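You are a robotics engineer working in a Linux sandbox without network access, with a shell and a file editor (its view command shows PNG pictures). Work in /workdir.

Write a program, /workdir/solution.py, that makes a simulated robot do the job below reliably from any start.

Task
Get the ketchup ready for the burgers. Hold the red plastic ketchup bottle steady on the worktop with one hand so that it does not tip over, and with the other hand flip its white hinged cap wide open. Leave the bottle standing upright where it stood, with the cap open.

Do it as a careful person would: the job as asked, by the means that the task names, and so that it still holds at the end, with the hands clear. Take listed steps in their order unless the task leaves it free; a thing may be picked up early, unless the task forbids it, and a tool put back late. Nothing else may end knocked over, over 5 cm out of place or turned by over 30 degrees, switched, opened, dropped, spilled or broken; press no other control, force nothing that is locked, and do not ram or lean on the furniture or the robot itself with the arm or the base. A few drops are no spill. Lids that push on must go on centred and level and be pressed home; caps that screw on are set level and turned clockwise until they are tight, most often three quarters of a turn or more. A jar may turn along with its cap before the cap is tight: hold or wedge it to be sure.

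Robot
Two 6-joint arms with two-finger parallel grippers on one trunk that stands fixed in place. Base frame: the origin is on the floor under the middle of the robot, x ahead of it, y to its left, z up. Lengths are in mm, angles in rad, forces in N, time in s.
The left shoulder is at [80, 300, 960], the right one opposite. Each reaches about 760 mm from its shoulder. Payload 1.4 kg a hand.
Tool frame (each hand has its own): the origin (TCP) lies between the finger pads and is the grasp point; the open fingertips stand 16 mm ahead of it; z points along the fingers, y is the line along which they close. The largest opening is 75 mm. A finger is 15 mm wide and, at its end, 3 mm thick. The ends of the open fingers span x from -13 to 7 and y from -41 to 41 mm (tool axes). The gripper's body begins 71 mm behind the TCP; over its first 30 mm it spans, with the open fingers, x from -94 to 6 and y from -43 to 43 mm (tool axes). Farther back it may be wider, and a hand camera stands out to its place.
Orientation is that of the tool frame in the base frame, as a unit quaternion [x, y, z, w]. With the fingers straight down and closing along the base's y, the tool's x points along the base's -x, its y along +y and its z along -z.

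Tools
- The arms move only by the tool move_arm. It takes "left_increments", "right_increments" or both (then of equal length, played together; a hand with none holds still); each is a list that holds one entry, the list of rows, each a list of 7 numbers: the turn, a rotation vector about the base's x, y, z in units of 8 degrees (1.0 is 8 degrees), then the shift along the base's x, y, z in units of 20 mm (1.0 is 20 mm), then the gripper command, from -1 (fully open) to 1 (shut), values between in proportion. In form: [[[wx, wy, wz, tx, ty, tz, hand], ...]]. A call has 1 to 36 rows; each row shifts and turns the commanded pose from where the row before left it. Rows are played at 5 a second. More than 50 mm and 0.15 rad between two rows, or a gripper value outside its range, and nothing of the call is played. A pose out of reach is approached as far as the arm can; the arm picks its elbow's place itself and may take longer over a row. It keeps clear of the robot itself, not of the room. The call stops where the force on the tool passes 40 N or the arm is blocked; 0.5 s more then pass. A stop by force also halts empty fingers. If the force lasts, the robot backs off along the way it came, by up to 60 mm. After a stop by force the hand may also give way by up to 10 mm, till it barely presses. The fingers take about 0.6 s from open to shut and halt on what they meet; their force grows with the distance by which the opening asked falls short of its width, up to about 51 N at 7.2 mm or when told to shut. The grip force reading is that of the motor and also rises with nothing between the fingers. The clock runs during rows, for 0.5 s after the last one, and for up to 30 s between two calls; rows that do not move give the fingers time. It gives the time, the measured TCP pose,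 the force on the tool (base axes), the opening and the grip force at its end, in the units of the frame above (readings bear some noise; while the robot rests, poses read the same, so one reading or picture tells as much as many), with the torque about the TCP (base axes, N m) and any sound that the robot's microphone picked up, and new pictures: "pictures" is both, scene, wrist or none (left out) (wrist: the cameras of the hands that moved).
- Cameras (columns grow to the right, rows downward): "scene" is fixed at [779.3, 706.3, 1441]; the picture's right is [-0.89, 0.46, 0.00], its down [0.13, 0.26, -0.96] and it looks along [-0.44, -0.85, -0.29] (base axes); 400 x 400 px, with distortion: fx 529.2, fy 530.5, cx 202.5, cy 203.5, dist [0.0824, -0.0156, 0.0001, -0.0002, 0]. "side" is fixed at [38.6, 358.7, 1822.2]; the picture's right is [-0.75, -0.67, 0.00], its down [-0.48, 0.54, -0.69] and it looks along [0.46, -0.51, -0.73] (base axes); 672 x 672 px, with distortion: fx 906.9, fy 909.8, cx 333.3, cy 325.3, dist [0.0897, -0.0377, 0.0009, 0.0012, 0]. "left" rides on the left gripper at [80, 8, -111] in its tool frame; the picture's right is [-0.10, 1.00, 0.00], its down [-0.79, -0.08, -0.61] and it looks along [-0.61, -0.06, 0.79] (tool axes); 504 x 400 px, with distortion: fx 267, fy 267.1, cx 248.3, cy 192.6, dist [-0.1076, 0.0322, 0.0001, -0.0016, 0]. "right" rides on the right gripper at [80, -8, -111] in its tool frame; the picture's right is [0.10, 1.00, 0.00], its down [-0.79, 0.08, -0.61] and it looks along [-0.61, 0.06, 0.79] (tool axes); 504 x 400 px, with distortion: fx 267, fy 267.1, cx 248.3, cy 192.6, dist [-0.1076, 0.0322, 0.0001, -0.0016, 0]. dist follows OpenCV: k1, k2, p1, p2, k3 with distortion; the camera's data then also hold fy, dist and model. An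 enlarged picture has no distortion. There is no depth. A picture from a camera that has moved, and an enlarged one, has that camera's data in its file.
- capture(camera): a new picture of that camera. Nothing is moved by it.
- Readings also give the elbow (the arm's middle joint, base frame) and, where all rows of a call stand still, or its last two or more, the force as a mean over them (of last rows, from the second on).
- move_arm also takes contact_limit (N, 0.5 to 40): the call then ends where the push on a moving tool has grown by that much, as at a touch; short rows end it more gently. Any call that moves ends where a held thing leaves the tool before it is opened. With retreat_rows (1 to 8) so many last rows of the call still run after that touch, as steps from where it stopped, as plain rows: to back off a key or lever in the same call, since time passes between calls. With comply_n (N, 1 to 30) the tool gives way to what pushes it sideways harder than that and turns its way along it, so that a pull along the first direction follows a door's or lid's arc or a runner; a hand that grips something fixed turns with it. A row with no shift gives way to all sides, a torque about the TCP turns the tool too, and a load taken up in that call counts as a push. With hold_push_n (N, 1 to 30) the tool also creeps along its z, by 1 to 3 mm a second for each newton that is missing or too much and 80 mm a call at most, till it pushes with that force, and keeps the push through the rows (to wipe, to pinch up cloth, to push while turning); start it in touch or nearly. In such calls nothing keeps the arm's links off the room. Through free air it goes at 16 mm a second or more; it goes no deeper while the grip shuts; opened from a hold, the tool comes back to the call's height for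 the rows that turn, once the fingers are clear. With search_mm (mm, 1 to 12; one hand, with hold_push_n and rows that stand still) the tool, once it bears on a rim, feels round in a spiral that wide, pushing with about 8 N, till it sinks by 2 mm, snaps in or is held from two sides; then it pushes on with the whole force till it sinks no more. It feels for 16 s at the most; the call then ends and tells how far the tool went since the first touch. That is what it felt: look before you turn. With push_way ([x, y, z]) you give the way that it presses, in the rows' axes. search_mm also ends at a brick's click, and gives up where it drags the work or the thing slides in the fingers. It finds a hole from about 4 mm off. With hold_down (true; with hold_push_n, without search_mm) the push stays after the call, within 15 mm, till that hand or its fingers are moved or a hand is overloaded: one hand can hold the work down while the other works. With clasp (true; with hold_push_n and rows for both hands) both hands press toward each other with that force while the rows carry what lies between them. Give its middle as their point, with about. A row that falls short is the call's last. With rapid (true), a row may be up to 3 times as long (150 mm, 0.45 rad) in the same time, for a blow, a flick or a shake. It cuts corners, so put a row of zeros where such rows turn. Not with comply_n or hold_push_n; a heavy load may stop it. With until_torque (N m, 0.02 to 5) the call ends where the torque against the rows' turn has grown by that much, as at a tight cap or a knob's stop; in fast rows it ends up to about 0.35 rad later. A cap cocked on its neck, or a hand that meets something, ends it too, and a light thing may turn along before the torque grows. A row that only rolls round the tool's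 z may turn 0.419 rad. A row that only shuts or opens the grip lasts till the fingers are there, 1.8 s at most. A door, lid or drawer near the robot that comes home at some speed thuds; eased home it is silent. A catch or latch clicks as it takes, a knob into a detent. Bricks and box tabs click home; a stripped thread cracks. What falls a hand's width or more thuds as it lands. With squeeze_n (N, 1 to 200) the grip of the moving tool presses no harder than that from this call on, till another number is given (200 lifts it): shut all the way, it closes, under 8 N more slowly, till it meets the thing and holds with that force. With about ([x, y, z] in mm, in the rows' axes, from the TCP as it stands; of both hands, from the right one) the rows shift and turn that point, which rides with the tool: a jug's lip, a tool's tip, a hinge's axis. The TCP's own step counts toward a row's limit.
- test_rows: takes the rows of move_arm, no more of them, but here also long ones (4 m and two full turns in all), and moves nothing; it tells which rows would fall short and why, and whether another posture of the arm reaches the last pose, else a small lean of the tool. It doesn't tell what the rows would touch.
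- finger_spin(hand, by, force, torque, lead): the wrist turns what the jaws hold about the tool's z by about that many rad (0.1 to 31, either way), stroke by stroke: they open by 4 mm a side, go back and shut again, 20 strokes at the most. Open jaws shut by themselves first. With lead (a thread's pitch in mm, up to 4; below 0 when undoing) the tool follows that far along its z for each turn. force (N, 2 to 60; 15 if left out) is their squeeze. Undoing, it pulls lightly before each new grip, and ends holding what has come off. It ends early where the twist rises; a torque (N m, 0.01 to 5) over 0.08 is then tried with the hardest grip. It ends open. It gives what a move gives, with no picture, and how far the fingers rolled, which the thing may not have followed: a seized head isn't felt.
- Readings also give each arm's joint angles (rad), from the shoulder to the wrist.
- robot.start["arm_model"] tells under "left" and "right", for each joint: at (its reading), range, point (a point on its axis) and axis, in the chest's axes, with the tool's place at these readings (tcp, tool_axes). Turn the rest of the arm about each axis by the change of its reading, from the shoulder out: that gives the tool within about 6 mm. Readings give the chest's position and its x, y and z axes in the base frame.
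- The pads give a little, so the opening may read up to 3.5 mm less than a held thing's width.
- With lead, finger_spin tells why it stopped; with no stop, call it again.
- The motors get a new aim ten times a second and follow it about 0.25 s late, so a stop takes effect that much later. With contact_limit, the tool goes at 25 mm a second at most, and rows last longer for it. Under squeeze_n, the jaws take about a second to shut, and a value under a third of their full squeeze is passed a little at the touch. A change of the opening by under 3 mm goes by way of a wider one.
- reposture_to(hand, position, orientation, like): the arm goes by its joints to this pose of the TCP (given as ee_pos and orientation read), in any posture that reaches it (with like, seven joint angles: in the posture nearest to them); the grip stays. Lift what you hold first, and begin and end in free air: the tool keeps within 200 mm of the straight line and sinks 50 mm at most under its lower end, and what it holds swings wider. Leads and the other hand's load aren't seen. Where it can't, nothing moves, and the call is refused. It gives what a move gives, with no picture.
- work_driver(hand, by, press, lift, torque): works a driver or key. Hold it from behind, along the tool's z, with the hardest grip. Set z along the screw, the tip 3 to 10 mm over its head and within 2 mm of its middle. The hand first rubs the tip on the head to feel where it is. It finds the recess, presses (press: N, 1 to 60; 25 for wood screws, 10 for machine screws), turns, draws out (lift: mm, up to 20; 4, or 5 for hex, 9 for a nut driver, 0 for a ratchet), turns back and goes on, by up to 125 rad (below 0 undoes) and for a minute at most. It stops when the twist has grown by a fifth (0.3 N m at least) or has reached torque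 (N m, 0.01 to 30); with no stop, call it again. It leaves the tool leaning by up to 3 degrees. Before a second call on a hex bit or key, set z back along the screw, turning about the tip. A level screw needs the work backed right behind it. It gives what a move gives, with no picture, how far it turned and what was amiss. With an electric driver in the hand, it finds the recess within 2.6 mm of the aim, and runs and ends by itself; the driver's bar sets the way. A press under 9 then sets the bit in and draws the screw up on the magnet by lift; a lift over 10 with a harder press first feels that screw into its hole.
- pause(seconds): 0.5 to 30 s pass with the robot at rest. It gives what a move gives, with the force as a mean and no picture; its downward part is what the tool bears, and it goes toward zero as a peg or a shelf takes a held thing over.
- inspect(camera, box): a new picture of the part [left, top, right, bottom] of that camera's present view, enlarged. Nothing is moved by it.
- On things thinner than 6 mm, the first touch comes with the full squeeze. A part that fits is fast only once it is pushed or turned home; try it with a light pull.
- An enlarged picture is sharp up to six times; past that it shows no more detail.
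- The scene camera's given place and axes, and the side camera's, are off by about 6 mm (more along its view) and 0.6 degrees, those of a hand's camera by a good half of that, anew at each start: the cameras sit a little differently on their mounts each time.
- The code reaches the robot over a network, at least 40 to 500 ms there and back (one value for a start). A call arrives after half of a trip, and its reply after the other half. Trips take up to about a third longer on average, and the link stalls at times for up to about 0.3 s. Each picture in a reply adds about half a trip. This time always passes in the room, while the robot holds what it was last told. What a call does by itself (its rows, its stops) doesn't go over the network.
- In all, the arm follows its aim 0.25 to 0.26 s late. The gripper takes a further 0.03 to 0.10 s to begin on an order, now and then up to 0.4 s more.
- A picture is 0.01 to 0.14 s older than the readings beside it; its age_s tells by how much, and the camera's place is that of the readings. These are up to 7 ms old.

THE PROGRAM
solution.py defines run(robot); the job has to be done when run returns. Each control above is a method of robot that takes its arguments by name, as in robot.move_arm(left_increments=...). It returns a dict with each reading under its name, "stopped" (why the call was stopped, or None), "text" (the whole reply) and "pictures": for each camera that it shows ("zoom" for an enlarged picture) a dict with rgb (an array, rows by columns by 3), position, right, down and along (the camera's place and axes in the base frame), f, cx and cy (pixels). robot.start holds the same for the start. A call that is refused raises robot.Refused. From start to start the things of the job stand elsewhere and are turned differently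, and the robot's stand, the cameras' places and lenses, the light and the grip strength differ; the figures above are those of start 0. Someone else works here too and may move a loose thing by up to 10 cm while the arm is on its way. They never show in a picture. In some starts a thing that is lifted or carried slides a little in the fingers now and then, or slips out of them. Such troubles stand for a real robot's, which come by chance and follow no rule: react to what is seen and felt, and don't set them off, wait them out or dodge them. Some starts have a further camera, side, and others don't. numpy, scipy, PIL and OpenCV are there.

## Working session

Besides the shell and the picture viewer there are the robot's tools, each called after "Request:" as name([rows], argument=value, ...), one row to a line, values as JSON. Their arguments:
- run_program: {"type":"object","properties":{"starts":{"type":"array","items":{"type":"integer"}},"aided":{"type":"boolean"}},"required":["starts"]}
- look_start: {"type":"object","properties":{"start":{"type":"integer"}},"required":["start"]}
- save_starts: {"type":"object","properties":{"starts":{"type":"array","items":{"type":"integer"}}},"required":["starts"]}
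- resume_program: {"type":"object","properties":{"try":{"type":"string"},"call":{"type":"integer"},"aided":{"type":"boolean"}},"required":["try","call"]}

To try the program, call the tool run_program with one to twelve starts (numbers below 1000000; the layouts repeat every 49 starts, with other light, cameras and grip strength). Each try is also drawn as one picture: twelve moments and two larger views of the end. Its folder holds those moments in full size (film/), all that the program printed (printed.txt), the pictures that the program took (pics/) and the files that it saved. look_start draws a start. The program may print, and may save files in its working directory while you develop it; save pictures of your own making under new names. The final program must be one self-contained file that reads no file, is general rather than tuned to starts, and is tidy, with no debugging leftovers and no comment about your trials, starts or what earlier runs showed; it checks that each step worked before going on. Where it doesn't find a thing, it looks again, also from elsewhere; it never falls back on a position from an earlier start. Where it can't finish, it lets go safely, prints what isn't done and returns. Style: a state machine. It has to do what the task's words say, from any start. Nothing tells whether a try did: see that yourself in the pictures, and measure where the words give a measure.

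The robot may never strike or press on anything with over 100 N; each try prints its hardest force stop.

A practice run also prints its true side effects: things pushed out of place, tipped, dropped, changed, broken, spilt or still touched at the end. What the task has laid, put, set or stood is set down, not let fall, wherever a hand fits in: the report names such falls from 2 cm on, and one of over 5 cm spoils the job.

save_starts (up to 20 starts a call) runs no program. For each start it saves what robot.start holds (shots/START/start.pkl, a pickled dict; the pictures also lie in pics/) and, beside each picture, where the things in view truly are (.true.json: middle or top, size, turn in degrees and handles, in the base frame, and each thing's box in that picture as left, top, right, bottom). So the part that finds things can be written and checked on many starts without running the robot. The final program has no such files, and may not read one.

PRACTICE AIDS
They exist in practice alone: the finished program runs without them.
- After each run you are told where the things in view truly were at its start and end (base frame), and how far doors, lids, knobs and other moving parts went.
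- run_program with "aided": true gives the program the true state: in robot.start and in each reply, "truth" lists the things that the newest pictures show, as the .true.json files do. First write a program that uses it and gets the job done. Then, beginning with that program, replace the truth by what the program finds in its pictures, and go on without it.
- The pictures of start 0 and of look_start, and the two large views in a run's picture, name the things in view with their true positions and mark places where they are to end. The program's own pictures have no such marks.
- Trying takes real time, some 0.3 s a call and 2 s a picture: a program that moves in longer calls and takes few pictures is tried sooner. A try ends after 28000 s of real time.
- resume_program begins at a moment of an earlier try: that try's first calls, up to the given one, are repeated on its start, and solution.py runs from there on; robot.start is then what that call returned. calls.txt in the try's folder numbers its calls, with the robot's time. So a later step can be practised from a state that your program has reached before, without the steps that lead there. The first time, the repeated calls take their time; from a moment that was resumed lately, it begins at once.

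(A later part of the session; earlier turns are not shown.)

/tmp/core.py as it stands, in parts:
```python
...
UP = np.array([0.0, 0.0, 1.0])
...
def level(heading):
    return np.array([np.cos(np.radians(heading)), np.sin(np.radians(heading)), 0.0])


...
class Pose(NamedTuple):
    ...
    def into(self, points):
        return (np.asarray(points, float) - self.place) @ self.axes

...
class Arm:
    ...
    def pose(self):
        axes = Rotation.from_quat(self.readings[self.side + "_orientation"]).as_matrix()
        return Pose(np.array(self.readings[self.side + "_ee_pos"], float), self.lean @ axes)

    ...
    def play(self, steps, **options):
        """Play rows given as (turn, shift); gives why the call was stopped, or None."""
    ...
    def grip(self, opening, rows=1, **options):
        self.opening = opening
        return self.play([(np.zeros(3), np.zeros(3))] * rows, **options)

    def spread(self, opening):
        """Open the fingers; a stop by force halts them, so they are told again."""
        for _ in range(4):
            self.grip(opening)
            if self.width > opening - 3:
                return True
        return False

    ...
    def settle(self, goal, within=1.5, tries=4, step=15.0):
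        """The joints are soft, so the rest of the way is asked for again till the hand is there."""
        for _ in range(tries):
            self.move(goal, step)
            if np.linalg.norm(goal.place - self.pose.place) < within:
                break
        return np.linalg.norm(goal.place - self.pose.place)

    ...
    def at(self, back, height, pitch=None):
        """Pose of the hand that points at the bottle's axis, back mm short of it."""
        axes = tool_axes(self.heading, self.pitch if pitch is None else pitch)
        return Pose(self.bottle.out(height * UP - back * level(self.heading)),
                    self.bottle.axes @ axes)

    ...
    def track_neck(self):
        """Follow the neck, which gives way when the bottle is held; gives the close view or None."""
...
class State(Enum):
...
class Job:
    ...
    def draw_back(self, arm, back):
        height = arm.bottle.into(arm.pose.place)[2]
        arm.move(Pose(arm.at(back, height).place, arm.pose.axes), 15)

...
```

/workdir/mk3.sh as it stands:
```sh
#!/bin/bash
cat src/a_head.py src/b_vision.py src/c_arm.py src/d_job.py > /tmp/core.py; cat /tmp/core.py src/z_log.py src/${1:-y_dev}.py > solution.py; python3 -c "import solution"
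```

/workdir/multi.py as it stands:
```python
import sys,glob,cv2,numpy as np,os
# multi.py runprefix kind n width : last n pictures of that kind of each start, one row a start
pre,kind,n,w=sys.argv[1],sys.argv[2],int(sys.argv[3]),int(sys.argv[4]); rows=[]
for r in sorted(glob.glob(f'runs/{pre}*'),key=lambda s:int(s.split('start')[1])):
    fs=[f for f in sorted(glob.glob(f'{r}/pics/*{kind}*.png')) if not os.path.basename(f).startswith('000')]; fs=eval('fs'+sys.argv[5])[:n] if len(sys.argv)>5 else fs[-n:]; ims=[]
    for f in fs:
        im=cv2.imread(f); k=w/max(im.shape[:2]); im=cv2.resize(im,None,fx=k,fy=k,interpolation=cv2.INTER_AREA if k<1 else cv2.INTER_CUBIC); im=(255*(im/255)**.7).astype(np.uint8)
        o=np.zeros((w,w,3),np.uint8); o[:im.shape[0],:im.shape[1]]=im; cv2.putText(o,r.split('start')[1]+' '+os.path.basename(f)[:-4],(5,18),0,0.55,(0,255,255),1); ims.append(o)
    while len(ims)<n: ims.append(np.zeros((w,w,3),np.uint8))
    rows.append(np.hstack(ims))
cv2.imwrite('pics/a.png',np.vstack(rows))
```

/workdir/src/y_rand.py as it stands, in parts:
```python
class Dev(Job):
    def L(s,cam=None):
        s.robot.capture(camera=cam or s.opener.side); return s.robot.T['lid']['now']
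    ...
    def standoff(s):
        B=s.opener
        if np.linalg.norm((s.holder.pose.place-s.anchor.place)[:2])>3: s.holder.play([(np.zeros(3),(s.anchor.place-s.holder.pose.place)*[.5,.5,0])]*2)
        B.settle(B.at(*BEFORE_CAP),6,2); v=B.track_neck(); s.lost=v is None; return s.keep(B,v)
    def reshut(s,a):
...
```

Request:
run_program(starts=[0,19,38,11,30,25,9,48], aided=true)

```text
start 0: the program ran to its end; ended at 339 s after 273 calls; force stops 3, the hardest at 41 N; side effects: ketchup is still touched; picture: runs/036_start0/film.png
truly, at the start (base frame, mm): tomato ketchup bottle middle [514.0, 23.0, 1008.0], turned 153.0 degrees; tomato ketchup bottle flip lid middle [514.0, 23.0, 1110.0], turned to -0.0 degrees (shut 0.0, open 150.0); kitchen roll middle [478.0, -517.0, 1025.0], turned -60.0 degrees; bun top middle [731.0, 182.0, 931.0]
truly, at the end (base frame, mm): tomato ketchup bottle middle [512.0, 30.0, 1007.0]; tomato ketchup bottle flip lid middle [512.0, 36.0, 1108.0], turned to 0.3 degrees (shut 0.0, open 150.0); bun top middle [731.0, 69.0, 931.0]; serving platter middle [732.0, 125.0, 920.0], turned -90.0 degrees; bun top middle [731.0, 182.0, 931.0]
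truly, parts that move: tomato ketchup bottle flip lid turns from 0 (shut) to 150 (open) degrees: -0 at the start, -0 to 59.3 on the way, 0.3 at the end
 F!  reshut 0.4 
 reshut 0.4 
 F!  reshut 0.4 
 F! [59.3, 0.4, 34.6, 0.4, 0.3, 0.3, 0.3, 0.3, 0.4, 0.3, 0.3, 33.2, 0.3, 0.3]

start 19: the program ran to its end; ended at 388 s after 310 calls; force stops 6, the hardest at 42 N; side effects: ketchup is still touched; picture: runs/036_start19/film.png
truly, at the start (base frame, mm): tomato ketchup bottle middle [473.0, 43.0, 1008.0], turned 154.0 degrees; tomato ketchup bottle flip lid middle [473.0, 43.0, 1110.0], turned to -0.0 degrees (shut 0.0, open 150.0); kitchen roll middle [528.0, -417.0, 1025.0], turned -60.0 degrees
truly, at the end (base frame, mm): tomato ketchup bottle middle [479.0, 56.0, 1008.0]; tomato ketchup bottle flip lid middle [477.0, 55.0, 1108.0], turned to 0.3 degrees (shut 0.0, open 150.0); bun top middle [781.0, 169.0, 931.0]; serving platter middle [782.0, 225.0, 920.0], turned -90.0 degrees; bun top middle [781.0, 282.0, 931.0]
truly, parts that move: tomato ketchup bottle flip lid turns from 0 (shut) to 150 (open) degrees: -0 at the start, -0 to 150 on the way, 0.3 at the end
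 F!  F!  reshut [-27,7,206]150.0 [-27,3,204]129.7 [-22,0,209]105.2 [-15,2,207]66.5 [-3,4,201]29.3 0.2 
 F!  F!  F!  F! [-0.0, -0.0, 0.2, 1.8, 150.0, 0.2, 0.2, 0.3, 0.3, 0.2, 0.3, 0.3, 0.3, 0.3]

start 38: the program ran to its end; ended at 134 s after 97 calls; force stops 0; side effects: ketchup is still touched; picture: runs/036_start38/film.png
truly, at the start (base frame, mm): tomato ketchup bottle middle [505.0, -4.0, 1008.0], turned 141.0 degrees; tomato ketchup bottle flip lid middle [505.0, -4.0, 1110.0], turned to -0.0 degrees (shut 0.0, open 150.0); kitchen roll middle [378.0, -417.0, 1025.0], turned -60.0 degrees; bun top middle [631.0, 282.0, 931.0]; serving platter middle [632.0, 225.0, 920.0], turned -90.0 degrees; bun top middle [631.0, 169.0, 931.0]; dish brush middle [350.0, -625.0, 930.0], turned -78.0 degrees; tongs middle [568.0, 566.0, 925.0], turned 92.0 degrees; sponge middle [500.0, -680.0, 926.0]
truly, at the end (base frame, mm): tomato ketchup bottle middle [505.0, -5.0, 1010.0]; tomato ketchup bottle flip lid middle [504.0, -7.0, 1117.0], turned to 19.7 degrees (shut 0.0, open 150.0); bun top middle [631.0, 169.0, 931.0]; serving platter middle [632.0, 225.0, 920.0], turned -90.0 degrees; bun top middle [631.0, 282.0, 931.0]; mayonnaise tub middle [778.0, -197.0, 946.0], turned -90.0 degrees; kitchen roll middle [378.0, -417.0, 1025.0], turned -60.0 degrees; pale chopping board middle [791.0, -268.0, 911.0], turned -89.0 degrees; chopping board middle [795.0, -271.0, 920.0], turned -88.0 degrees
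truly, parts that move: tomato ketchup bottle flip lid turns from 0 (shut) to 150 (open) degrees: -0 at the start, -0 to 29 on the way, 19.7 at the end
 reshut 20.5 19.1 21.8 19.5 18.9 19.7 
[28.8]

start 11: the program ran to its end; ended at 155 s after 163 calls; force stops 1, the hardest at 40 N; side effects: ketchup is still touched; picture: runs/036_start11/film.png
truly, at the start (base frame, mm): tomato ketchup bottle middle [489.0, 70.0, 1008.0], turned 47.0 degrees; tomato ketchup bottle flip lid middle [489.0, 70.0, 1110.0], turned to -0.0 degrees (shut 0.0, open 150.0); kitchen roll middle [528.0, -367.0, 1025.0], turned -60.0 degrees; dish brush middle [500.0, -575.0, 930.0], turned -78.0 degrees
truly, at the end (base frame, mm): tomato ketchup bottle middle [498.0, 62.0, 1007.0]; tomato ketchup bottle flip lid middle [496.0, 64.0, 1108.0], turned to 0.4 degrees (shut 0.0, open 150.0); bun top middle [781.0, 219.0, 931.0]; serving platter middle [782.0, 275.0, 920.0], turned -90.0 degrees; bun top middle [781.0, 332.0, 931.0]; kitchen roll middle [528.0, -367.0, 1025.0], turned -60.0 degrees
truly, parts that move: tomato ketchup bottle flip lid turns from 0 (shut) to 150 (open) degrees: -0 at the start, -0 to 49.6 on the way, 0.4 at the end
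 reshut 0.3 
 F! lost
[49.6, 0.3, 0.4, 0.4, 0.4, 0.4, 0.4, 0.4]

start 30: the program ran to its end; ended at 216 s after 261 calls; force stops 1, the hardest at 40 N; side effects: ketchup is still touched; picture: runs/036_start30/film.png
truly, at the start (base frame, mm): tomato ketchup bottle middle [519.0, 96.0, 1008.0], turned 44.0 degrees; tomato ketchup bottle flip lid middle [519.0, 96.0, 1110.0], turned to -0.0 degrees (shut 0.0, open 150.0); kitchen roll middle [478.0, -417.0, 1025.0], turned -60.0 degrees; dish brush middle [450.0, -625.0, 930.0], turned -78.0 degrees; bun top middle [731.0, 282.0, 931.0]; serving platter middle [732.0, 225.0, 920.0], turned -90.0 degrees; tongs middle [668.0, 566.0, 925.0], turned 92.0 degrees; bun top middle [731.0, 169.0, 931.0]
truly, at the end (base frame, mm): tomato ketchup bottle middle [527.0, 100.0, 1007.0]; tomato ketchup bottle flip lid middle [532.0, 98.0, 1108.0], turned to 0.3 degrees (shut 0.0, open 150.0); bun top middle [731.0, 169.0, 931.0]; serving platter middle [732.0, 225.0, 920.0], turned -90.0 degrees; bun top middle [731.0, 282.0, 931.0]
truly, parts that move: tomato ketchup bottle flip lid turns from 0 (shut) to 150 (open) degrees: -0 at the start, -0 to 54.2 on the way, 0.3 at the end
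 F!  reshut 0.3 
[0.8, 54.2, 0.3, 0.3, 0.3, 0.3, 0.3, 0.3, 0.3, 0.3, 0.4, 0.3, 0.3, 0.3]

start 25: the program ran to its end; ended at 352 s after 270 calls; force stops 6, the hardest at 40 N; side effects: ketchup is still touched; picture: runs/036_start25/film.png
truly, at the start (base frame, mm): tomato ketchup bottle middle [526.0, 9.0, 1008.0], turned 49.0 degrees; tomato ketchup bottle flip lid middle [526.0, 9.0, 1110.0], turned to -0.0 degrees (shut 0.0, open 150.0); kitchen roll middle [578.0, -417.0, 1025.0], turned -60.0 degrees; dish brush middle [550.0, -625.0, 930.0], turned -78.0 degrees; bun top middle [831.0, 282.0, 931.0]; serving platter middle [832.0, 225.0, 920.0], turned -90.0 degrees
truly, at the end (base frame, mm): tomato ketchup bottle middle [529.0, 10.0, 1007.0]; tomato ketchup bottle flip lid middle [527.0, 10.0, 1108.0], turned to 0.3 degrees (shut 0.0, open 150.0); bun top middle [831.0, 169.0, 931.0]; serving platter middle [832.0, 225.0, 920.0], turned -90.0 degrees; kitchen roll middle [578.0, -417.0, 1025.0], turned -60.0 degrees; bun top middle [831.0, 282.0, 931.0]
truly, parts that move: tomato ketchup bottle flip lid turns from 0 (shut) to 150 (open) degrees: -0 at the start, -0 to 76.6 on the way, 0.3 at the end
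 F!  F!  F!  reshut 0.8 
 F!  reshut [-4,0,208]20.0 0.3 
 F!  F! [1.0, 0.8, 43.4, 0.8, 0.8, 76.6, 0.2, 0.3, 0.3, 0.3, 0.3, 0.2, 0.3, 0.3]

start 9: the program ran to its end; ended at 242 s after 239 calls; force stops 1, the hardest at 40 N; side effects: ketchup is still touched; picture: runs/036_start9/film.png
truly, at the start (base frame, mm): tomato ketchup bottle middle [490.0, -22.0, 1008.0], turned 37.0 degrees; tomato ketchup bottle flip lid middle [490.0, -22.0, 1110.0], turned to -0.0 degrees (shut 0.0, open 150.0); kitchen roll middle [528.0, -367.0, 1025.0], turned -60.0 degrees; dish brush middle [500.0, -575.0, 930.0], turned -78.0 degrees
truly, at the end (base frame, mm): tomato ketchup bottle middle [495.0, -25.0, 1009.0]; tomato ketchup bottle flip lid middle [496.0, -29.0, 1110.0], turned to 0.8 degrees (shut 0.0, open 150.0); kitchen roll middle [528.0, -367.0, 1025.0], turned -60.0 degrees; bun top middle [781.0, 219.0, 931.0]; serving platter middle [782.0, 275.0, 920.0], turned -90.0 degrees
truly, parts that move: tomato ketchup bottle flip lid turns from 0 (shut) to 150 (open) degrees: -0 at the start, -0 to 0.8 on the way, 0.8 at the end
 F! [-0.0, -0.0, 0.7, 0.6, 0.7, 0.6, 0.6, 0.6, 0.6, 0.7, 0.7, 0.7, 0.7, 0.8]

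start 48: the program ran to its end; ended at 241 s after 252 calls; force stops 5, the hardest at 43 N; side effects: ketchup is still touched; picture: runs/036_start48/film.png
truly, at the start (base frame, mm): tomato ketchup bottle middle [486.0, 15.0, 1008.0], turned 31.0 degrees; tomato ketchup bottle flip lid middle [486.0, 15.0, 1110.0], turned to -0.0 degrees (shut 0.0, open 150.0); kitchen roll middle [378.0, -417.0, 1025.0], turned -60.0 degrees; tongs middle [568.0, 566.0, 925.0], turned 92.0 degrees; dish brush middle [350.0, -625.0, 930.0], turned -78.0 degrees; tap lever middle [604.0, -595.0, 965.0], turned to -0.0 degrees (shut 0.0, open 50.0); sponge middle [500.0, -680.0, 926.0]; bun top middle [631.0, 282.0, 931.0]
truly, at the end (base frame, mm): tomato ketchup bottle middle [487.0, 13.0, 1007.0]; tomato ketchup bottle flip lid middle [487.0, 10.0, 1108.0], turned to 0.3 degrees (shut 0.0, open 150.0); bun top middle [631.0, 169.0, 931.0]; serving platter middle [632.0, 225.0, 920.0], turned -90.0 degrees; bun top middle [631.0, 282.0, 931.0]; mayonnaise tub middle [778.0, -197.0, 946.0], turned -90.0 degrees; kitchen roll middle [378.0, -417.0, 1025.0], turned -60.0 degrees; pale chopping board middle [791.0, -268.0, 911.0], turned -89.0 degrees; chopping board middle [795.0, -271.0, 920.0], turned -88.0 degrees
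truly, parts that move: tomato ketchup bottle flip lid turns from 0 (shut) to 150 (open) degrees: -0 at the start, -0 to 61.1 on the way, 0.3 at the end; tap lever turns from 0 (shut) to 50 (open) degrees: -0 at the start, -0 to -0 on the way, -0 at the end
 reshut [4,3,216]0.4 
 F!  F!  F!  F!  F! [61.1, 0.3, 0.3, 0.3, 0.3, 0.3, 0.3, 0.4, 0.3, 0.3, 0.3, 0.3, 0.4, 0.3]
```

```bash
cd /workdir; cat > res.py <<'EOF'
import pickle,glob,sys,numpy as np
def I(v): return ','.join(str(int(round(float(x)))) for x in v)
cond=sys.argv[2] if len(sys.argv)>2 else 'True'
for f in sorted(glob.glob(f'runs/{sys.argv[1]}*/res.pkl')):
    for k,P in enumerate(pickle.load(open(f,'rb'))):
        if eval(cond,dict(P,k=k)): print(f.split('start')[1][:-8],k,P['mode'],'p%d g%d w%d'%(P['p'],P['g'],P['w']),'a0',P['a0'],int(P['top'] or 0)%100,'|',I(P['pre']),'>',I(P['mid']),'w%.0f'%P['wm'],'|',P['am'],P['ao'],P['a'],'S'*P['stop'],'C'*P['click'],'piv',I(P['piv']))
EOF
python3 res.py 036 'fresh or a>5 or click or am>2'; python3 multi.py 036 zoom 6 200 '[-12::2]'
```

```text
0 0 lift p5 g0 w28 a0 -0.0 25 | 17,-1,179 > 33,0,222 w18 | 8.4 59.3 59.3 S  piv 2,5,-1
0 2 plain p5 g0 w18 a0 0.4 5 | 2,-1,176 > 4,-6,187 w37 | 16.0 25.0 34.6  C piv 5,2,-2
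0 11 lift p20 g0 w28 a0 0.3 6 | 9,0,166 > 9,3,169 w32 | 32.3 32.4 33.2   piv -1,17,0
0 13 lift p5 g25 w18 a0 0.3 5 | 19,-3,173 > 30,3,200 w18 | 0.4 0.4 0.3 S C piv -3,13,-2
11 0 lift p20 g25 w18 a0 0.3 22 | 14,1,187 > 28,-2,209 w18 | 2.8 49.5 49.6  C piv 6,-4,-1
19 0 press p5 g0 w18 a0 0.3 20 | 16,-1,169 > 22,2,171 w20 | -0.0 -0.0 -0.0   piv 6,13,0
19 1 plain p5 g0 w18 a0 -0.0 25 | 8,0,188 > 14,-3,217 w18 | 0.2 0.0 -0.0   piv 13,19,1
19 2 press p5 g25 w28 a0 -0.0 21 | 16,-2,181 > 23,-8,202 w40 | 0.1 -0.0 0.2   piv 11,8,0
19 3 plain p20 g0 w18 a0 0.2 19 | 8,1,176 > 18,0,217 w18 | 0.6 1.4 1.8 S  piv 6,3,-1
19 4 lift p20 g0 w18 a0 1.8 8 | 16,-1,183 > 15,17,185 w30 | 75.0 74.4 150.0 S  piv -14,8,1
19 7 plain p5 g0 w28 a0 0.2 4 | 0,0,186 > 7,-2,213 w28 | 0.3 0.3 0.3  C piv 3,7,-2
19 9 lift p20 g25 w28 a0 0.3 4 | 16,-3,175 > 33,4,203 w24 | -0.0 0.2 0.2 S C piv 2,9,-2
19 12 press p20 g25 w18 a0 0.3 5 | 5,-2,185 > -4,-23,234 w18 | 0.3 0.3 0.3 S C piv 8,10,-3
25 0 press p5 g25 w28 a0 -0.0 27 | 18,1,182 > 30,2,214 w31 | 0.6 1.2 1.0 S  piv 4,-4,-1
25 1 plain p20 g0 w28 a0 1.0 7 | 8,0,181 > 12,3,189 w35 | 6.3 0.8 0.8 S CC piv 5,-2,-1
25 2 lift p5 g0 w18 a0 0.8 7 | 15,1,187 > 16,-1,193 w33 | 11.6 43.3 43.4 S  piv 2,0,0
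25 4 press p20 g0 w28 a0 0.8 7 | 16,0,178 > 28,1,208 w28 | 0.3 0.8 0.8 S C piv 4,1,-1
25 5 press p5 g25 w18 a0 0.8 7 | 5,3,176 > 12,0,169 w21 | 76.6 76.6 76.6   piv 1,0,-2
30 0 plain p20 g0 w18 a0 0.1 17 | 13,0,189 > 20,3,214 w18 | 0.8 0.8 0.8 S  piv 6,-2,-1
30 1 press p20 g0 w18 a0 0.8 7 | 12,-1,170 > 25,0,166 w19 | 54.2 54.2 54.2   piv 8,0,-1
30 8 plain p20 g0 w18 a0 0.3 5 | 13,-2,195 > 27,7,212 w18 | 0.3 0.3 0.3  C piv 6,2,-2
38 0 lift p20 g25 w28 a0 0.2 20 | 12,0,184 > 16,2,230 w31 | 28.6 28.7 28.8   piv 2,1,0
48 0 press p20 g25 w18 a0 0.5 20 | 7,-1,177 > 7,5,180 w34 | 0.5 0.8 61.1   piv -2,-2,-2
48 12 lift p5 g0 w28 a0 0.3 5 | 13,-1,190 > 17,-4,216 w28 | 0.4 0.3 0.4 S C piv 3,-2,-2
9 0 lift p20 g0 w18 a0 -0.0 25 | 7,-1,168 > 7,-2,182 w19 | -0.0 -0.0 -0.0   piv 11,-11,0
9 1 plain p20 g0 w18 a0 -0.0 21 | 18,-2,168 > 19,-1,169 w27 | -0.0 -0.0 -0.0   piv 9,-10,0
9 2 press p20 g0 w18 a0 -0.0 20 | 19,1,186 > 34,3,209 w18 | 0.6 0.7 0.7 S  piv 7,-6,0
9 3 lift p20 g0 w28 a0 0.7 7 | 6,0,180 > 8,3,220 w28 | 0.6 0.6 0.6   piv 7,-5,0
9 4 lift p5 g0 w18 a0 0.6 8 | 14,1,188 > 18,-6,207 w18 | 0.6 0.6 0.7   piv 7,-4,0
9 5 lift p5 g25 w18 a0 0.7 8 | 12,0,188 > 12,0,227 w18 | 0.6 0.6 0.6   piv 8,-4,0
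9 6 plain p5 g0 w28 a0 0.6 7 | 11,-1,178 > 14,2,202 w28 | 0.6 0.6 0.6   piv 9,-4,0
9 7 plain p5 g0 w28 a0 0.6 7 | 19,0,184 > 20,2,192 w28 | 0.5 0.6 0.6   piv 8,-4,0
9 8 plain p20 g25 w18 a0 0.6 7 | 9,4,185 > 16,-6,203 w18 | 0.6 0.6 0.6   piv 9,-4,0
9 9 press p5 g25 w28 a0 0.6 7 | 10,1,188 > 14,3,201 w28 | 0.4 0.6 0.7   piv 6,1,-1
9 10 lift p20 g0 w18 a0 0.7 8 | 6,-1,184 > 22,-5,203 w18 | 0.7 0.7 0.7  C piv 9,-3,0
9 11 plain p5 g0 w18 a0 0.7 8 | 3,1,190 > 6,0,200 w18 | 0.5 0.7 0.7   piv 8,-2,-1
9 12 lift p20 g0 w28 a0 0.7 8 | 9,-1,189 > 9,0,232 w28 | 0.7 0.7 0.7   piv 7,-1,-1
9 13 plain p20 g0 w28 a0 0.7 8 | 34,3,188 > 33,2,194 w28 | 0.5 0.7 0.8   piv 8,-5,0
```

View /workdir/pics/a.png

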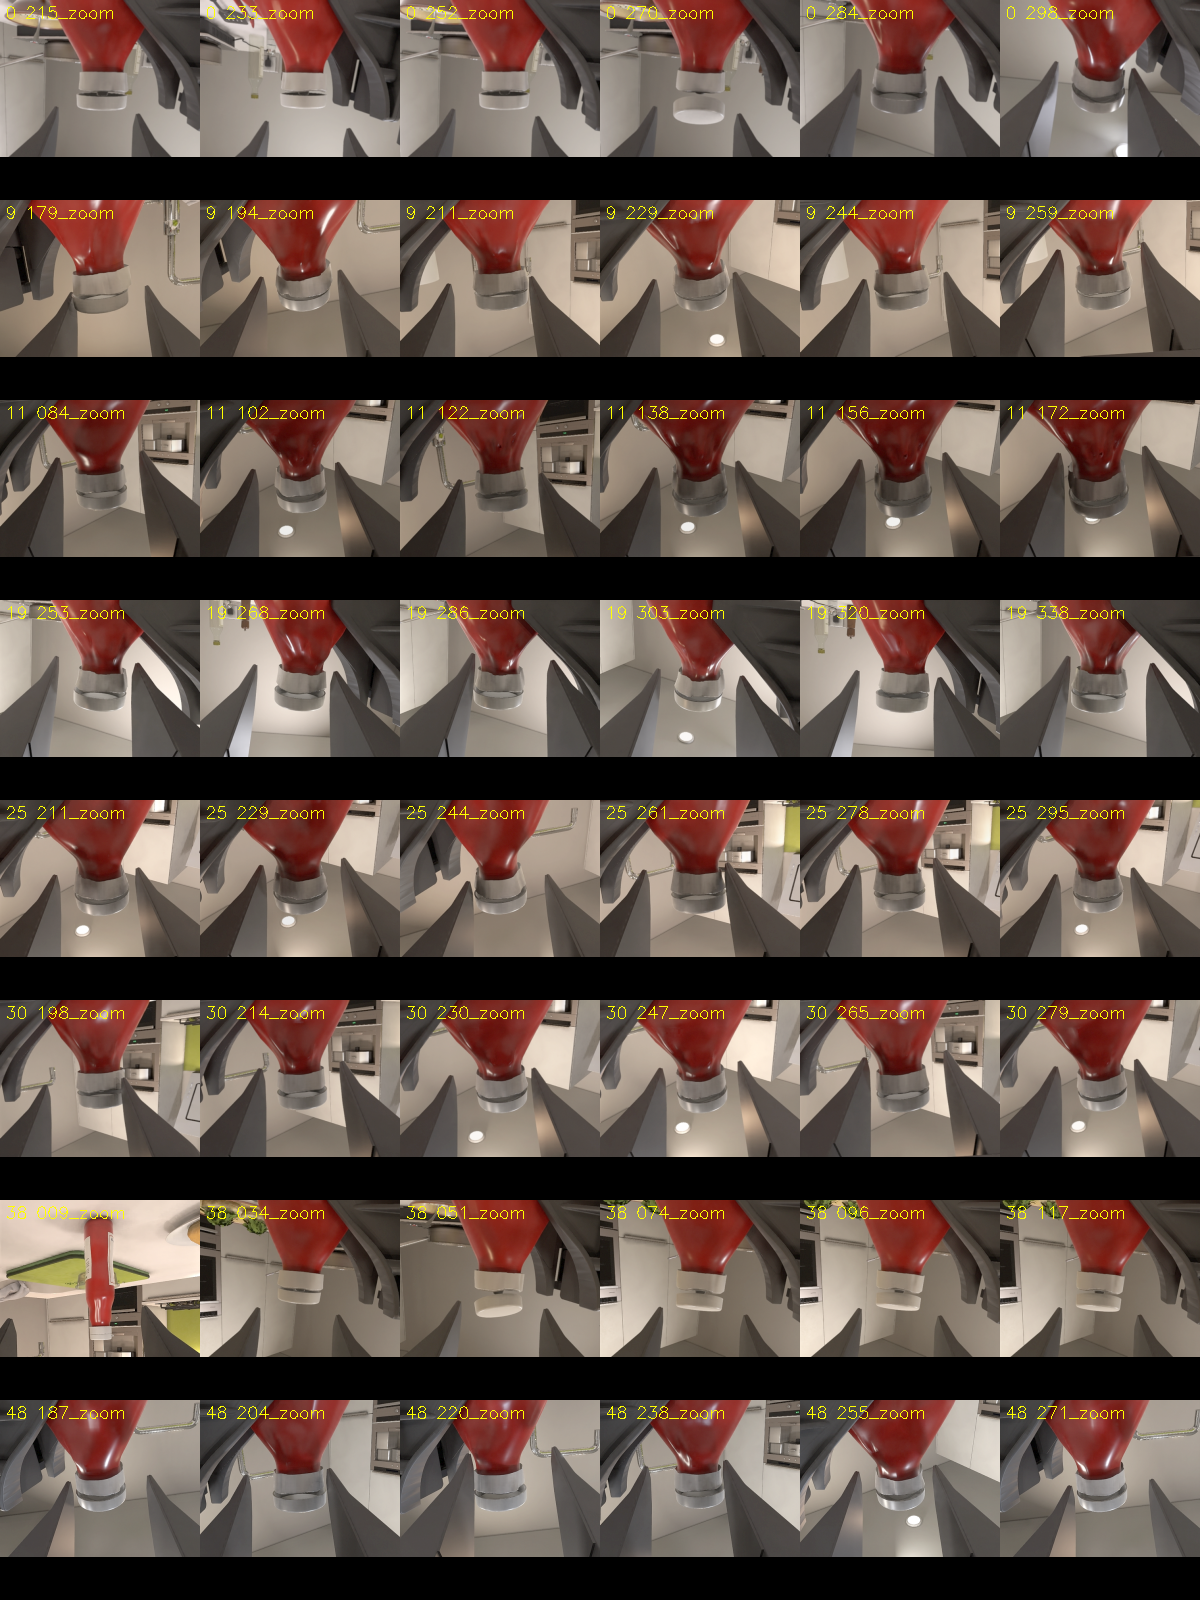

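```bash
cd /workdir; cat > src/y_r2.py <<'EOF'
def rows_of(steps,opens): return [np.r_[np.asarray(t)/8,np.asarray(sh)/20,np.clip(1-2*o/75,-1,1)].tolist() for (t,sh),o in zip(steps,opens)]
Z3=np.zeros(3)
def raw(B,steps,opens,**kw): B.readings.update(B.robot.move_arm(**{B.side+'_increments':[rows_of(steps,opens)]},**kw)); B.opening=opens[-1]
def examine(s):
    B=s.opener; s.H0=B.heading; a=s.standoff(); R=B.bottle.axes; ax=-R[:,0]; Y=R[:,1]; way=np.sign(level(B.heading)[1])
    def say(t):
        a=s.L(); T=s.robot.T; print(' ',t,'L',a,'piv',I((np.array(T['lid']['pivot'])-s.robot.T0['lid']['pivot'])@R),int(T['bottle']['top_z'])%100,'at',I(B.bottle.into(B.pose.place)),'F',I(np.array(B.readings[B.side+'_contact_force'])@R),'w%.0f'%B.width,'C'*('click' in B.readings['text']),end=';'); return a
    def reset():
        B.spread(52); s.draw_back(B,62); a=s.standoff(); print(' ->',a)
        if a>5: s.reshut(a)
    for k in range(3):
        B.settle(B.at(45,182),3,2); B.track_neck(); B.settle(B.at(4 if way>0 else -10,181),2,3); B.grip(28,2,squeeze_n=200); say('pinch'); reset()
        if s.robot.T['bottle']['top_z']<1111: break
    def take(p):
        B.settle(B.at(-3,204,p),1.5,4); B.grip(28,3,squeeze_n=200); say('take')
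    p0=0 if way>0 else 10
    take(p0); B.play([(Z3,2*R[:,0])]*6); say('x+12'); B.play([(Z3,-2*R[:,0])]*6); B.play([(Z3,2*Y)]*5); say('y+10'); B.play([(Z3,-2*Y)]*5); B.play([(Z3,3*UP)]*8); say('z+24'); reset()
    take(p0); B.play([(ax*3,Z3)]*7); say('slowrot'); reset()
    take(p0); B.play([(ax*25,Z3)],rapid=True); say('fastrot'); reset()
    if way>0:
        for n in (8,1):
            B.opening=2; B.settle(B.at(55,175,3),3,2); B.track_neck(); B.settle(B.at(37,175,3),1,4); say('under'); B.play([(Z3,110/n*UP)]*n,rapid=n==1); say('tab%d'%n); reset()
    return State.END
Dev.examine=examine
EOF
cat src/y_rand.py src/y_r2.py > src/y_tmp.py; ./mk3.sh y_tmp
```

```text
(no output)
```

Request:
run_program(starts=[36,34,33,10], aided=true)

```text
start 36: the program ran to its end; ended at 147 s after 155 calls; force stops 1, the hardest at 40 N; side effects: ketchup is still touched; picture: runs/037_start36/film.png
truly, at the start (base frame, mm): tomato ketchup bottle middle [456.0, -41.0, 1008.0], turned -50.0 degrees; tomato ketchup bottle flip lid middle [456.0, -41.0, 1110.0], turned to -0.0 degrees (shut 0.0, open 150.0); kitchen roll middle [478.0, -417.0, 1025.0], turned -60.0 degrees; dish brush middle [450.0, -625.0, 930.0], turned -78.0 degrees; bun top middle [731.0, 282.0, 931.0]; serving platter middle [732.0, 225.0, 920.0], turned -90.0 degrees; tongs middle [668.0, 566.0, 925.0], turned 92.0 degrees; bun top middle [731.0, 169.0, 931.0]
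truly, at the end (base frame, mm): tomato ketchup bottle middle [459.0, -37.0, 1007.0]; tomato ketchup bottle flip lid middle [461.0, -34.0, 1108.0], turned to 0.5 degrees (shut 0.0, open 150.0); bun top middle [731.0, 169.0, 931.0]; kitchen roll middle [478.0, -417.0, 1025.0], turned -60.0 degrees; serving platter middle [732.0, 225.0, 920.0], turned -90.0 degrees; bun top middle [731.0, 282.0, 931.0]
truly, parts that move: tomato ketchup bottle flip lid turns from 0 (shut) to 150 (open) degrees: -0 at the start, -0 to 79.9 on the way, 0.5 at the end
 F!   pinch L 36.4 piv [-1,-2,-1] 7 at [-4,9,222] F [1,2,4] w28 ; -> 34.9
 reshut 0.4 
  take L 0.4 piv [-1,-4,-2] 4 at [0,4,216] F [0,-1,-1] w27 ;  x+12 L 0.4 piv [-1,-6,-2] 4 at [9,2,214] F [-1,-3,-2] w28 ;  y+10 L 0.4 piv [-1,-6,-2] 4 at [-1,10,214] F [0,-4,-2] w28 ;  z+24 L 0.4 piv [-1,-6,-2] 5 at [0,4,229] F [0,1,-3] w28 ; -> 0.4
  take L 0.2 piv [-1,-6,-2] 4 at [0,5,214] F [1,1,2] w28 ;  slowrot L 0.3 piv [-1,-6,-2] 4 at [0,6,210] F [0,-7,-3] w28 ; -> 0.4
  take L 0.4 piv [0,-4,-2] 4 at [-1,4,213] F [-1,-1,-1] w28 ;  fastrot L 0.4 piv [0,-4,-2] 4 at [-2,4,210] F [0,-7,-3] w28 ; -> 0.4
  under L 0.4 piv [-2,12,-4] 5 at [0,-37,168] F [0,-6,-3] w1 ;  tab8 L 79.9 piv [-2,7,-3] 8 at [0,-28,304] F [0,-1,-5] w1 ; -> 79.9
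 reshut [13,0,223]34.7 0.5 
  under L 0.6 piv [-4,14,-4] 5 at [0,-38,166] F [-1,-6,-2] w2 ;  tab1 L 56.6 piv [-5,9,-3] 8 at [0,-27,298] F [1,0,2] w2 ; -> 56.7
 reshut 0.5

start 34: the program ran to its end; ended at 225 s after 225 calls; force stops 0; side effects: ketchup is still touched; picture: runs/037_start34/film.png
truly, at the start (base frame, mm): tomato ketchup bottle middle [504.0, -17.0, 1008.0], turned -127.0 degrees; tomato ketchup bottle flip lid middle [504.0, -17.0, 1110.0], turned to -0.0 degrees (shut 0.0, open 150.0); kitchen roll middle [428.0, -417.0, 1025.0], turned -60.0 degrees; dish brush middle [400.0, -625.0, 930.0], turned -78.0 degrees; washing-up liquid middle [410.0, -800.0, 979.0], turned -90.0 degrees; bun top middle [681.0, 282.0, 931.0]; sponge middle [550.0, -680.0, 926.0]; serving platter middle [682.0, 225.0, 920.0], turned -90.0 degrees; bun top middle [681.0, 169.0, 931.0]; tongs middle [618.0, 566.0, 925.0], turned 92.0 degrees; tap lever middle [654.0, -595.0, 965.0], turned to -0.0 degrees (shut 0.0, open 50.0)
truly, at the end (base frame, mm): tomato ketchup bottle middle [505.0, -13.0, 1007.0]; tomato ketchup bottle flip lid middle [508.0, -17.0, 1108.0], turned to 0.4 degrees (shut 0.0, open 150.0); bun top middle [681.0, 169.0, 931.0]; serving platter middle [682.0, 225.0, 920.0], turned -90.0 degrees; bun top middle [681.0, 282.0, 931.0]; mayonnaise tub middle [828.0, -197.0, 946.0], turned -90.0 degrees; kitchen roll middle [428.0, -417.0, 1025.0], turned -60.0 degrees; pale chopping board middle [841.0, -268.0, 911.0], turned -89.0 degrees; chopping board middle [845.0, -271.0, 920.0], turned -88.0 degrees
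truly, parts that move: tomato ketchup bottle flip lid turns from 0 (shut) to 150 (open) degrees: -0 at the start, -0 to 149.9 on the way, 0.4 at the end; tap lever turns from 0 (shut) to 50 (open) degrees: -0 at the start, -0 to -0 on the way, -0 at the end; washing-up liquid pump slides from 0 (shut) to 13 (open) mm: -0 at the start, -0 to -0 on the way, -0 at the end
  pinch L -0.0 piv [0,-21,1] 29 at [-1,9,212] F [0,0,-1] w28 ; -> -0.0
  pinch L -0.0 piv [2,0,-1] 8 at [-2,0,177] F [8,-6,2] w35 ; -> 63.1
 reshut [10,2,214]34.7 0.3 
  take L 0.3 piv [-2,-5,-2] 4 at [0,5,216] F [0,0,1] w28 ;  x+12 L 0.3 piv [-1,-5,-2] 4 at [10,5,216] F [-2,2,1] w28 ;  y+10 L 0.3 piv [-1,-3,-2] 4 at [1,12,217] F [1,-5,-2] w28 ;  z+24 L 0.4 piv [-1,1,-3] 5 at [1,6,230] F [1,-3,-3] w28 ; -> 0.3
  take L 0.3 piv [0,3,-3] 5 at [0,5,213] F [0,0,1] w27 ;  slowrot L 0.3 piv [0,4,-3] 5 at [0,6,213] F [-1,-6,-2] w28 ; -> 0.4
  take L 0.3 piv [-2,6,-4] 5 at [-1,6,212] F [-1,-2,0] w28 ;  fastrot L 0.4 piv [-2,6,-4] 5 at [-1,7,212] F [1,-9,-4] w28 ; -> 0.4
  under L 0.4 piv [0,21,-5] 7 at [3,-37,171] F [1,-9,-2] w2 ;  tab8 L 68.5 piv [0,15,-3] 9 at [-9,-25,283] F [1,0,-2] w2 ; -> 68.6
 reshut [10,3,217]26.2 0.4 
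  under L 0.4 piv [-3,12,-4] 6 at [0,-37,172] F [0,-6,-1] w2 ;  tab1 L 149.9 piv [-2,9,-3] 8 at [-1,-34,285] F [0,-1,0] w2 ; -> 149.9
 reshut [35,1,224]111.8 [23,4,222]72.1 [9,1,226]24.9 8.8 0.4

start 33: the program ran to its end; ended at 206 s after 185 calls; force stops 0; side effects: ketchup is still touched; picture: runs/037_start33/film.png
truly, at the start (base frame, mm): tomato ketchup bottle middle [561.0, 7.0, 1008.0], turned -129.0 degrees; tomato ketchup bottle flip lid middle [561.0, 7.0, 1110.0], turned to -0.0 degrees (shut 0.0, open 150.0); kitchen roll middle [478.0, -417.0, 1025.0], turned -60.0 degrees; dish brush middle [450.0, -625.0, 930.0], turned -78.0 degrees; bun top middle [731.0, 282.0, 931.0]; serving platter middle [732.0, 225.0, 920.0], turned -90.0 degrees; bun top middle [731.0, 169.0, 931.0]
truly, at the end (base frame, mm): tomato ketchup bottle middle [561.0, 7.0, 1007.0]; tomato ketchup bottle flip lid middle [560.0, 9.0, 1108.0], turned to 0.3 degrees (shut 0.0, open 150.0); bun top middle [731.0, 169.0, 931.0]; serving platter middle [732.0, 225.0, 920.0], turned -90.0 degrees; bun top middle [731.0, 282.0, 931.0]; mayonnaise tub middle [878.0, -197.0, 946.0], turned -90.0 degrees; kitchen roll middle [478.0, -417.0, 1025.0], turned -60.0 degrees; pale chopping board middle [891.0, -268.0, 911.0], turned -89.0 degrees; chopping board middle [895.0, -271.0, 920.0], turned -88.0 degrees
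truly, parts that move: tomato ketchup bottle flip lid turns from 0 (shut) to 150 (open) degrees: -0 at the start, -0 to 116.7 on the way, 0.3 at the end
  pinch L -0.0 piv [-3,-27,1] 18 at [-1,-1,198] F [0,-1,1] w28 ; -> -0.0
  pinch L -0.0 piv [2,-14,0] 16 at [0,6,213] F [0,-1,-1] w28 ; -> -0.0
  pinch L 2.0 piv [5,-9,-1] 8 at [1,-3,179] F [-12,2,4] w34 C; -> 0.7
  take L 0.9 piv [-2,-3,-1] 7 at [2,5,214] F [0,0,1] w28 ;  x+12 L 0.9 piv [-2,-3,-1] 7 at [11,6,214] F [-1,4,3] w28 ;  y+10 L 0.6 piv [-2,-2,-1] 7 at [2,13,214] F [1,-4,-1] w28 ;  z+24 L 0.8 piv [-2,-2,-1] 7 at [1,7,215] F [1,-1,-2] w28 ; -> 0.8
  take L 0.6 piv [-2,-2,-1] 7 at [0,4,214] F [0,-1,0] w28 ;  slowrot L 0.9 piv [-2,-2,-1] 7 at [0,4,218] F [2,-9,-3] w28 ; -> 0.8
  take L 0.8 piv [-2,-1,-1] 7 at [1,4,215] F [1,-2,1] w28 ;  fastrot L 0.9 piv [-2,-1,-1] 7 at [-1,8,217] F [1,-5,-2] w28 ; -> 0.8
  under L 0.8 piv [-3,-1,-1] 7 at [0,-37,175] F [1,-4,-1] w2 ;  tab8 L 58.2 piv [-2,-1,-2] 6 at [1,-34,280] F [0,-2,-2] w2 ; -> 58.3
 reshut 0.3 
  under L 0.3 piv [-2,5,-3] 5 at [0,-36,172] F [0,-4,-1] w2 ;  tab1 L 116.7 piv [-2,4,-2] 7 at [-2,-28,273] F [0,1,0] w2 ; -> 116.7
 reshut [23,3,224]78.2 [12,2,216]34.7 0.3

start 10: the program ran to its end; ended at 173 s after 186 calls; force stops 0; side effects: ketchup is still touched; picture: runs/037_start10/film.png
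truly, at the start (base frame, mm): tomato ketchup bottle middle [443.0, -111.0, 1008.0], turned -156.0 degrees; tomato ketchup bottle flip lid middle [443.0, -111.0, 1110.0], turned to -0.0 degrees (shut 0.0, open 150.0); kitchen roll middle [428.0, -417.0, 1025.0], turned -60.0 degrees; dish brush middle [400.0, -625.0, 930.0], turned -78.0 degrees; bun top middle [681.0, 282.0, 931.0]; serving platter middle [682.0, 225.0, 920.0], turned -90.0 degrees; washing-up liquid middle [410.0, -800.0, 979.0], turned -90.0 degrees; washing-up liquid pump middle [420.0, -800.0, 1079.0], slid to -0.0 (shut 0.0, open 13.0); bun top middle [681.0, 169.0, 931.0]; sponge middle [550.0, -680.0, 926.0]; tongs middle [618.0, 566.0, 925.0], turned 92.0 degrees; tap lever middle [654.0, -595.0, 965.0], turned to -0.0 degrees (shut 0.0, open 50.0)
truly, at the end (base frame, mm): tomato ketchup bottle middle [443.0, -116.0, 1007.0]; tomato ketchup bottle flip lid middle [444.0, -118.0, 1108.0], turned to 0.5 degrees (shut 0.0, open 150.0); kitchen roll middle [428.0, -417.0, 1025.0], turned -60.0 degrees; bun top middle [681.0, 169.0, 931.0]; mayonnaise tub middle [828.0, -197.0, 946.0], turned -90.0 degrees; serving platter middle [682.0, 225.0, 920.0], turned -90.0 degrees
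truly, parts that move: tomato ketchup bottle flip lid turns from 0 (shut) to 150 (open) degrees: -0 at the start, -0 to 123.1 on the way, 0.5 at the end; washing-up liquid pump slides from 0 (shut) to 13 (open) mm: -0 at the start, -0 to -0 on the way, -0 at the end; tap lever turns from 0 (shut) to 50 (open) degrees: -0 at the start, -0 to -0 on the way, -0 at the end
  pinch L 0.2 piv [0,-1,-1] 20 at [3,1,216] F [-1,-1,2] w28 C; -> 0.1
  pinch L -0.0 piv [-1,-16,0] 19 at [1,3,215] F [-1,0,0] w28 C; -> -0.0
  pinch L 0.7 piv [-1,-2,-1] 7 at [0,0,210] F [0,-1,2] w28 ; -> 0.8
  take L 0.8 piv [-1,-3,-1] 7 at [1,4,220] F [0,-1,-1] w28 ;  x+12 L 0.8 piv [-1,-2,-1] 7 at [11,6,218] F [-2,4,1] w28 ;  y+10 L 0.8 piv [-2,-2,-1] 7 at [2,11,220] F [1,-5,-1] w28 ;  z+24 L 0.8 piv [-3,-1,-1] 7 at [2,6,231] F [1,0,-3] w28 ; -> 0.8
  take L 1.2 piv [-2,0,-1] 7 at [9,5,220] F [0,1,-1] w28 ;  slowrot L 0.8 piv [-4,-1,-1] 7 at [8,3,220] F [1,-7,-4] w28 ; -> 0.8
  take L 0.9 piv [-3,0,-1] 7 at [9,5,218] F [-1,4,1] w28 ;  fastrot L 0.9 piv [-3,0,-1] 7 at [7,2,221] F [3,-8,-4] w28 ; -> 0.8
  under L 56.0 piv [-1,2,-2] 8 at [1,-36,175] F [0,-3,-2] w2 ;  tab8 L 56.1 piv [-2,1,-2] 6 at [0,-33,290] F [0,-2,-3] w2 ; -> 56.2
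 reshut 0.3 
  under L 0.3 piv [4,7,-3] 5 at [0,-37,171] F [2,-5,-2] w2 ;  tab1 L 122.8 piv [5,8,-3] 8 at [-4,-32,283] F [-1,0,1] w2 ; -> 122.8
 reshut [25,0,222]76.1 [11,-1,219]29.1 0.5
```

```bash
cd /workdir; ls; ls src; wc -l src/*; cat mk3.sh
```

```text
dev
geo.py
grid.py
hold.py
kin0.py
mk.sh
mk2.sh
mk3.sh
mksig.py
mont.py
multi.py
pics
res.py
runs
shape.py
sheet.py
shots
solution.py
src
start0
summ.py
t_find.py
t_find2.py
t_plan.py
tips.py
a_head.py
b_vision.py
c_arm.py
d_job.py
x_1.py
x_2.py
x_3.py
x_base.py
y_dev.py
y_r1.py
y_r2.py
y_rand.py
y_tmp.py
z_log.py
   68 src/a_head.py
  280 src/b_vision.py
  158 src/c_arm.py
  227 src/d_job.py
   12 src/x_1.py
   12 src/x_2.py
   15 src/x_3.py
   56 src/x_base.py
   19 src/y_dev.py
    6 src/y_r1.py
   24 src/y_r2.py
   48 src/y_rand.py
   72 src/y_tmp.py
   17 src/z_log.py
 1014 total
#!/bin/bash
cat src/a_head.py src/b_vision.py src/c_arm.py src/d_job.py > /tmp/core.py; cat /tmp/core.py src/z_log.py src/${1:-y_dev}.py > solution.py; python3 -c "import solution"
```

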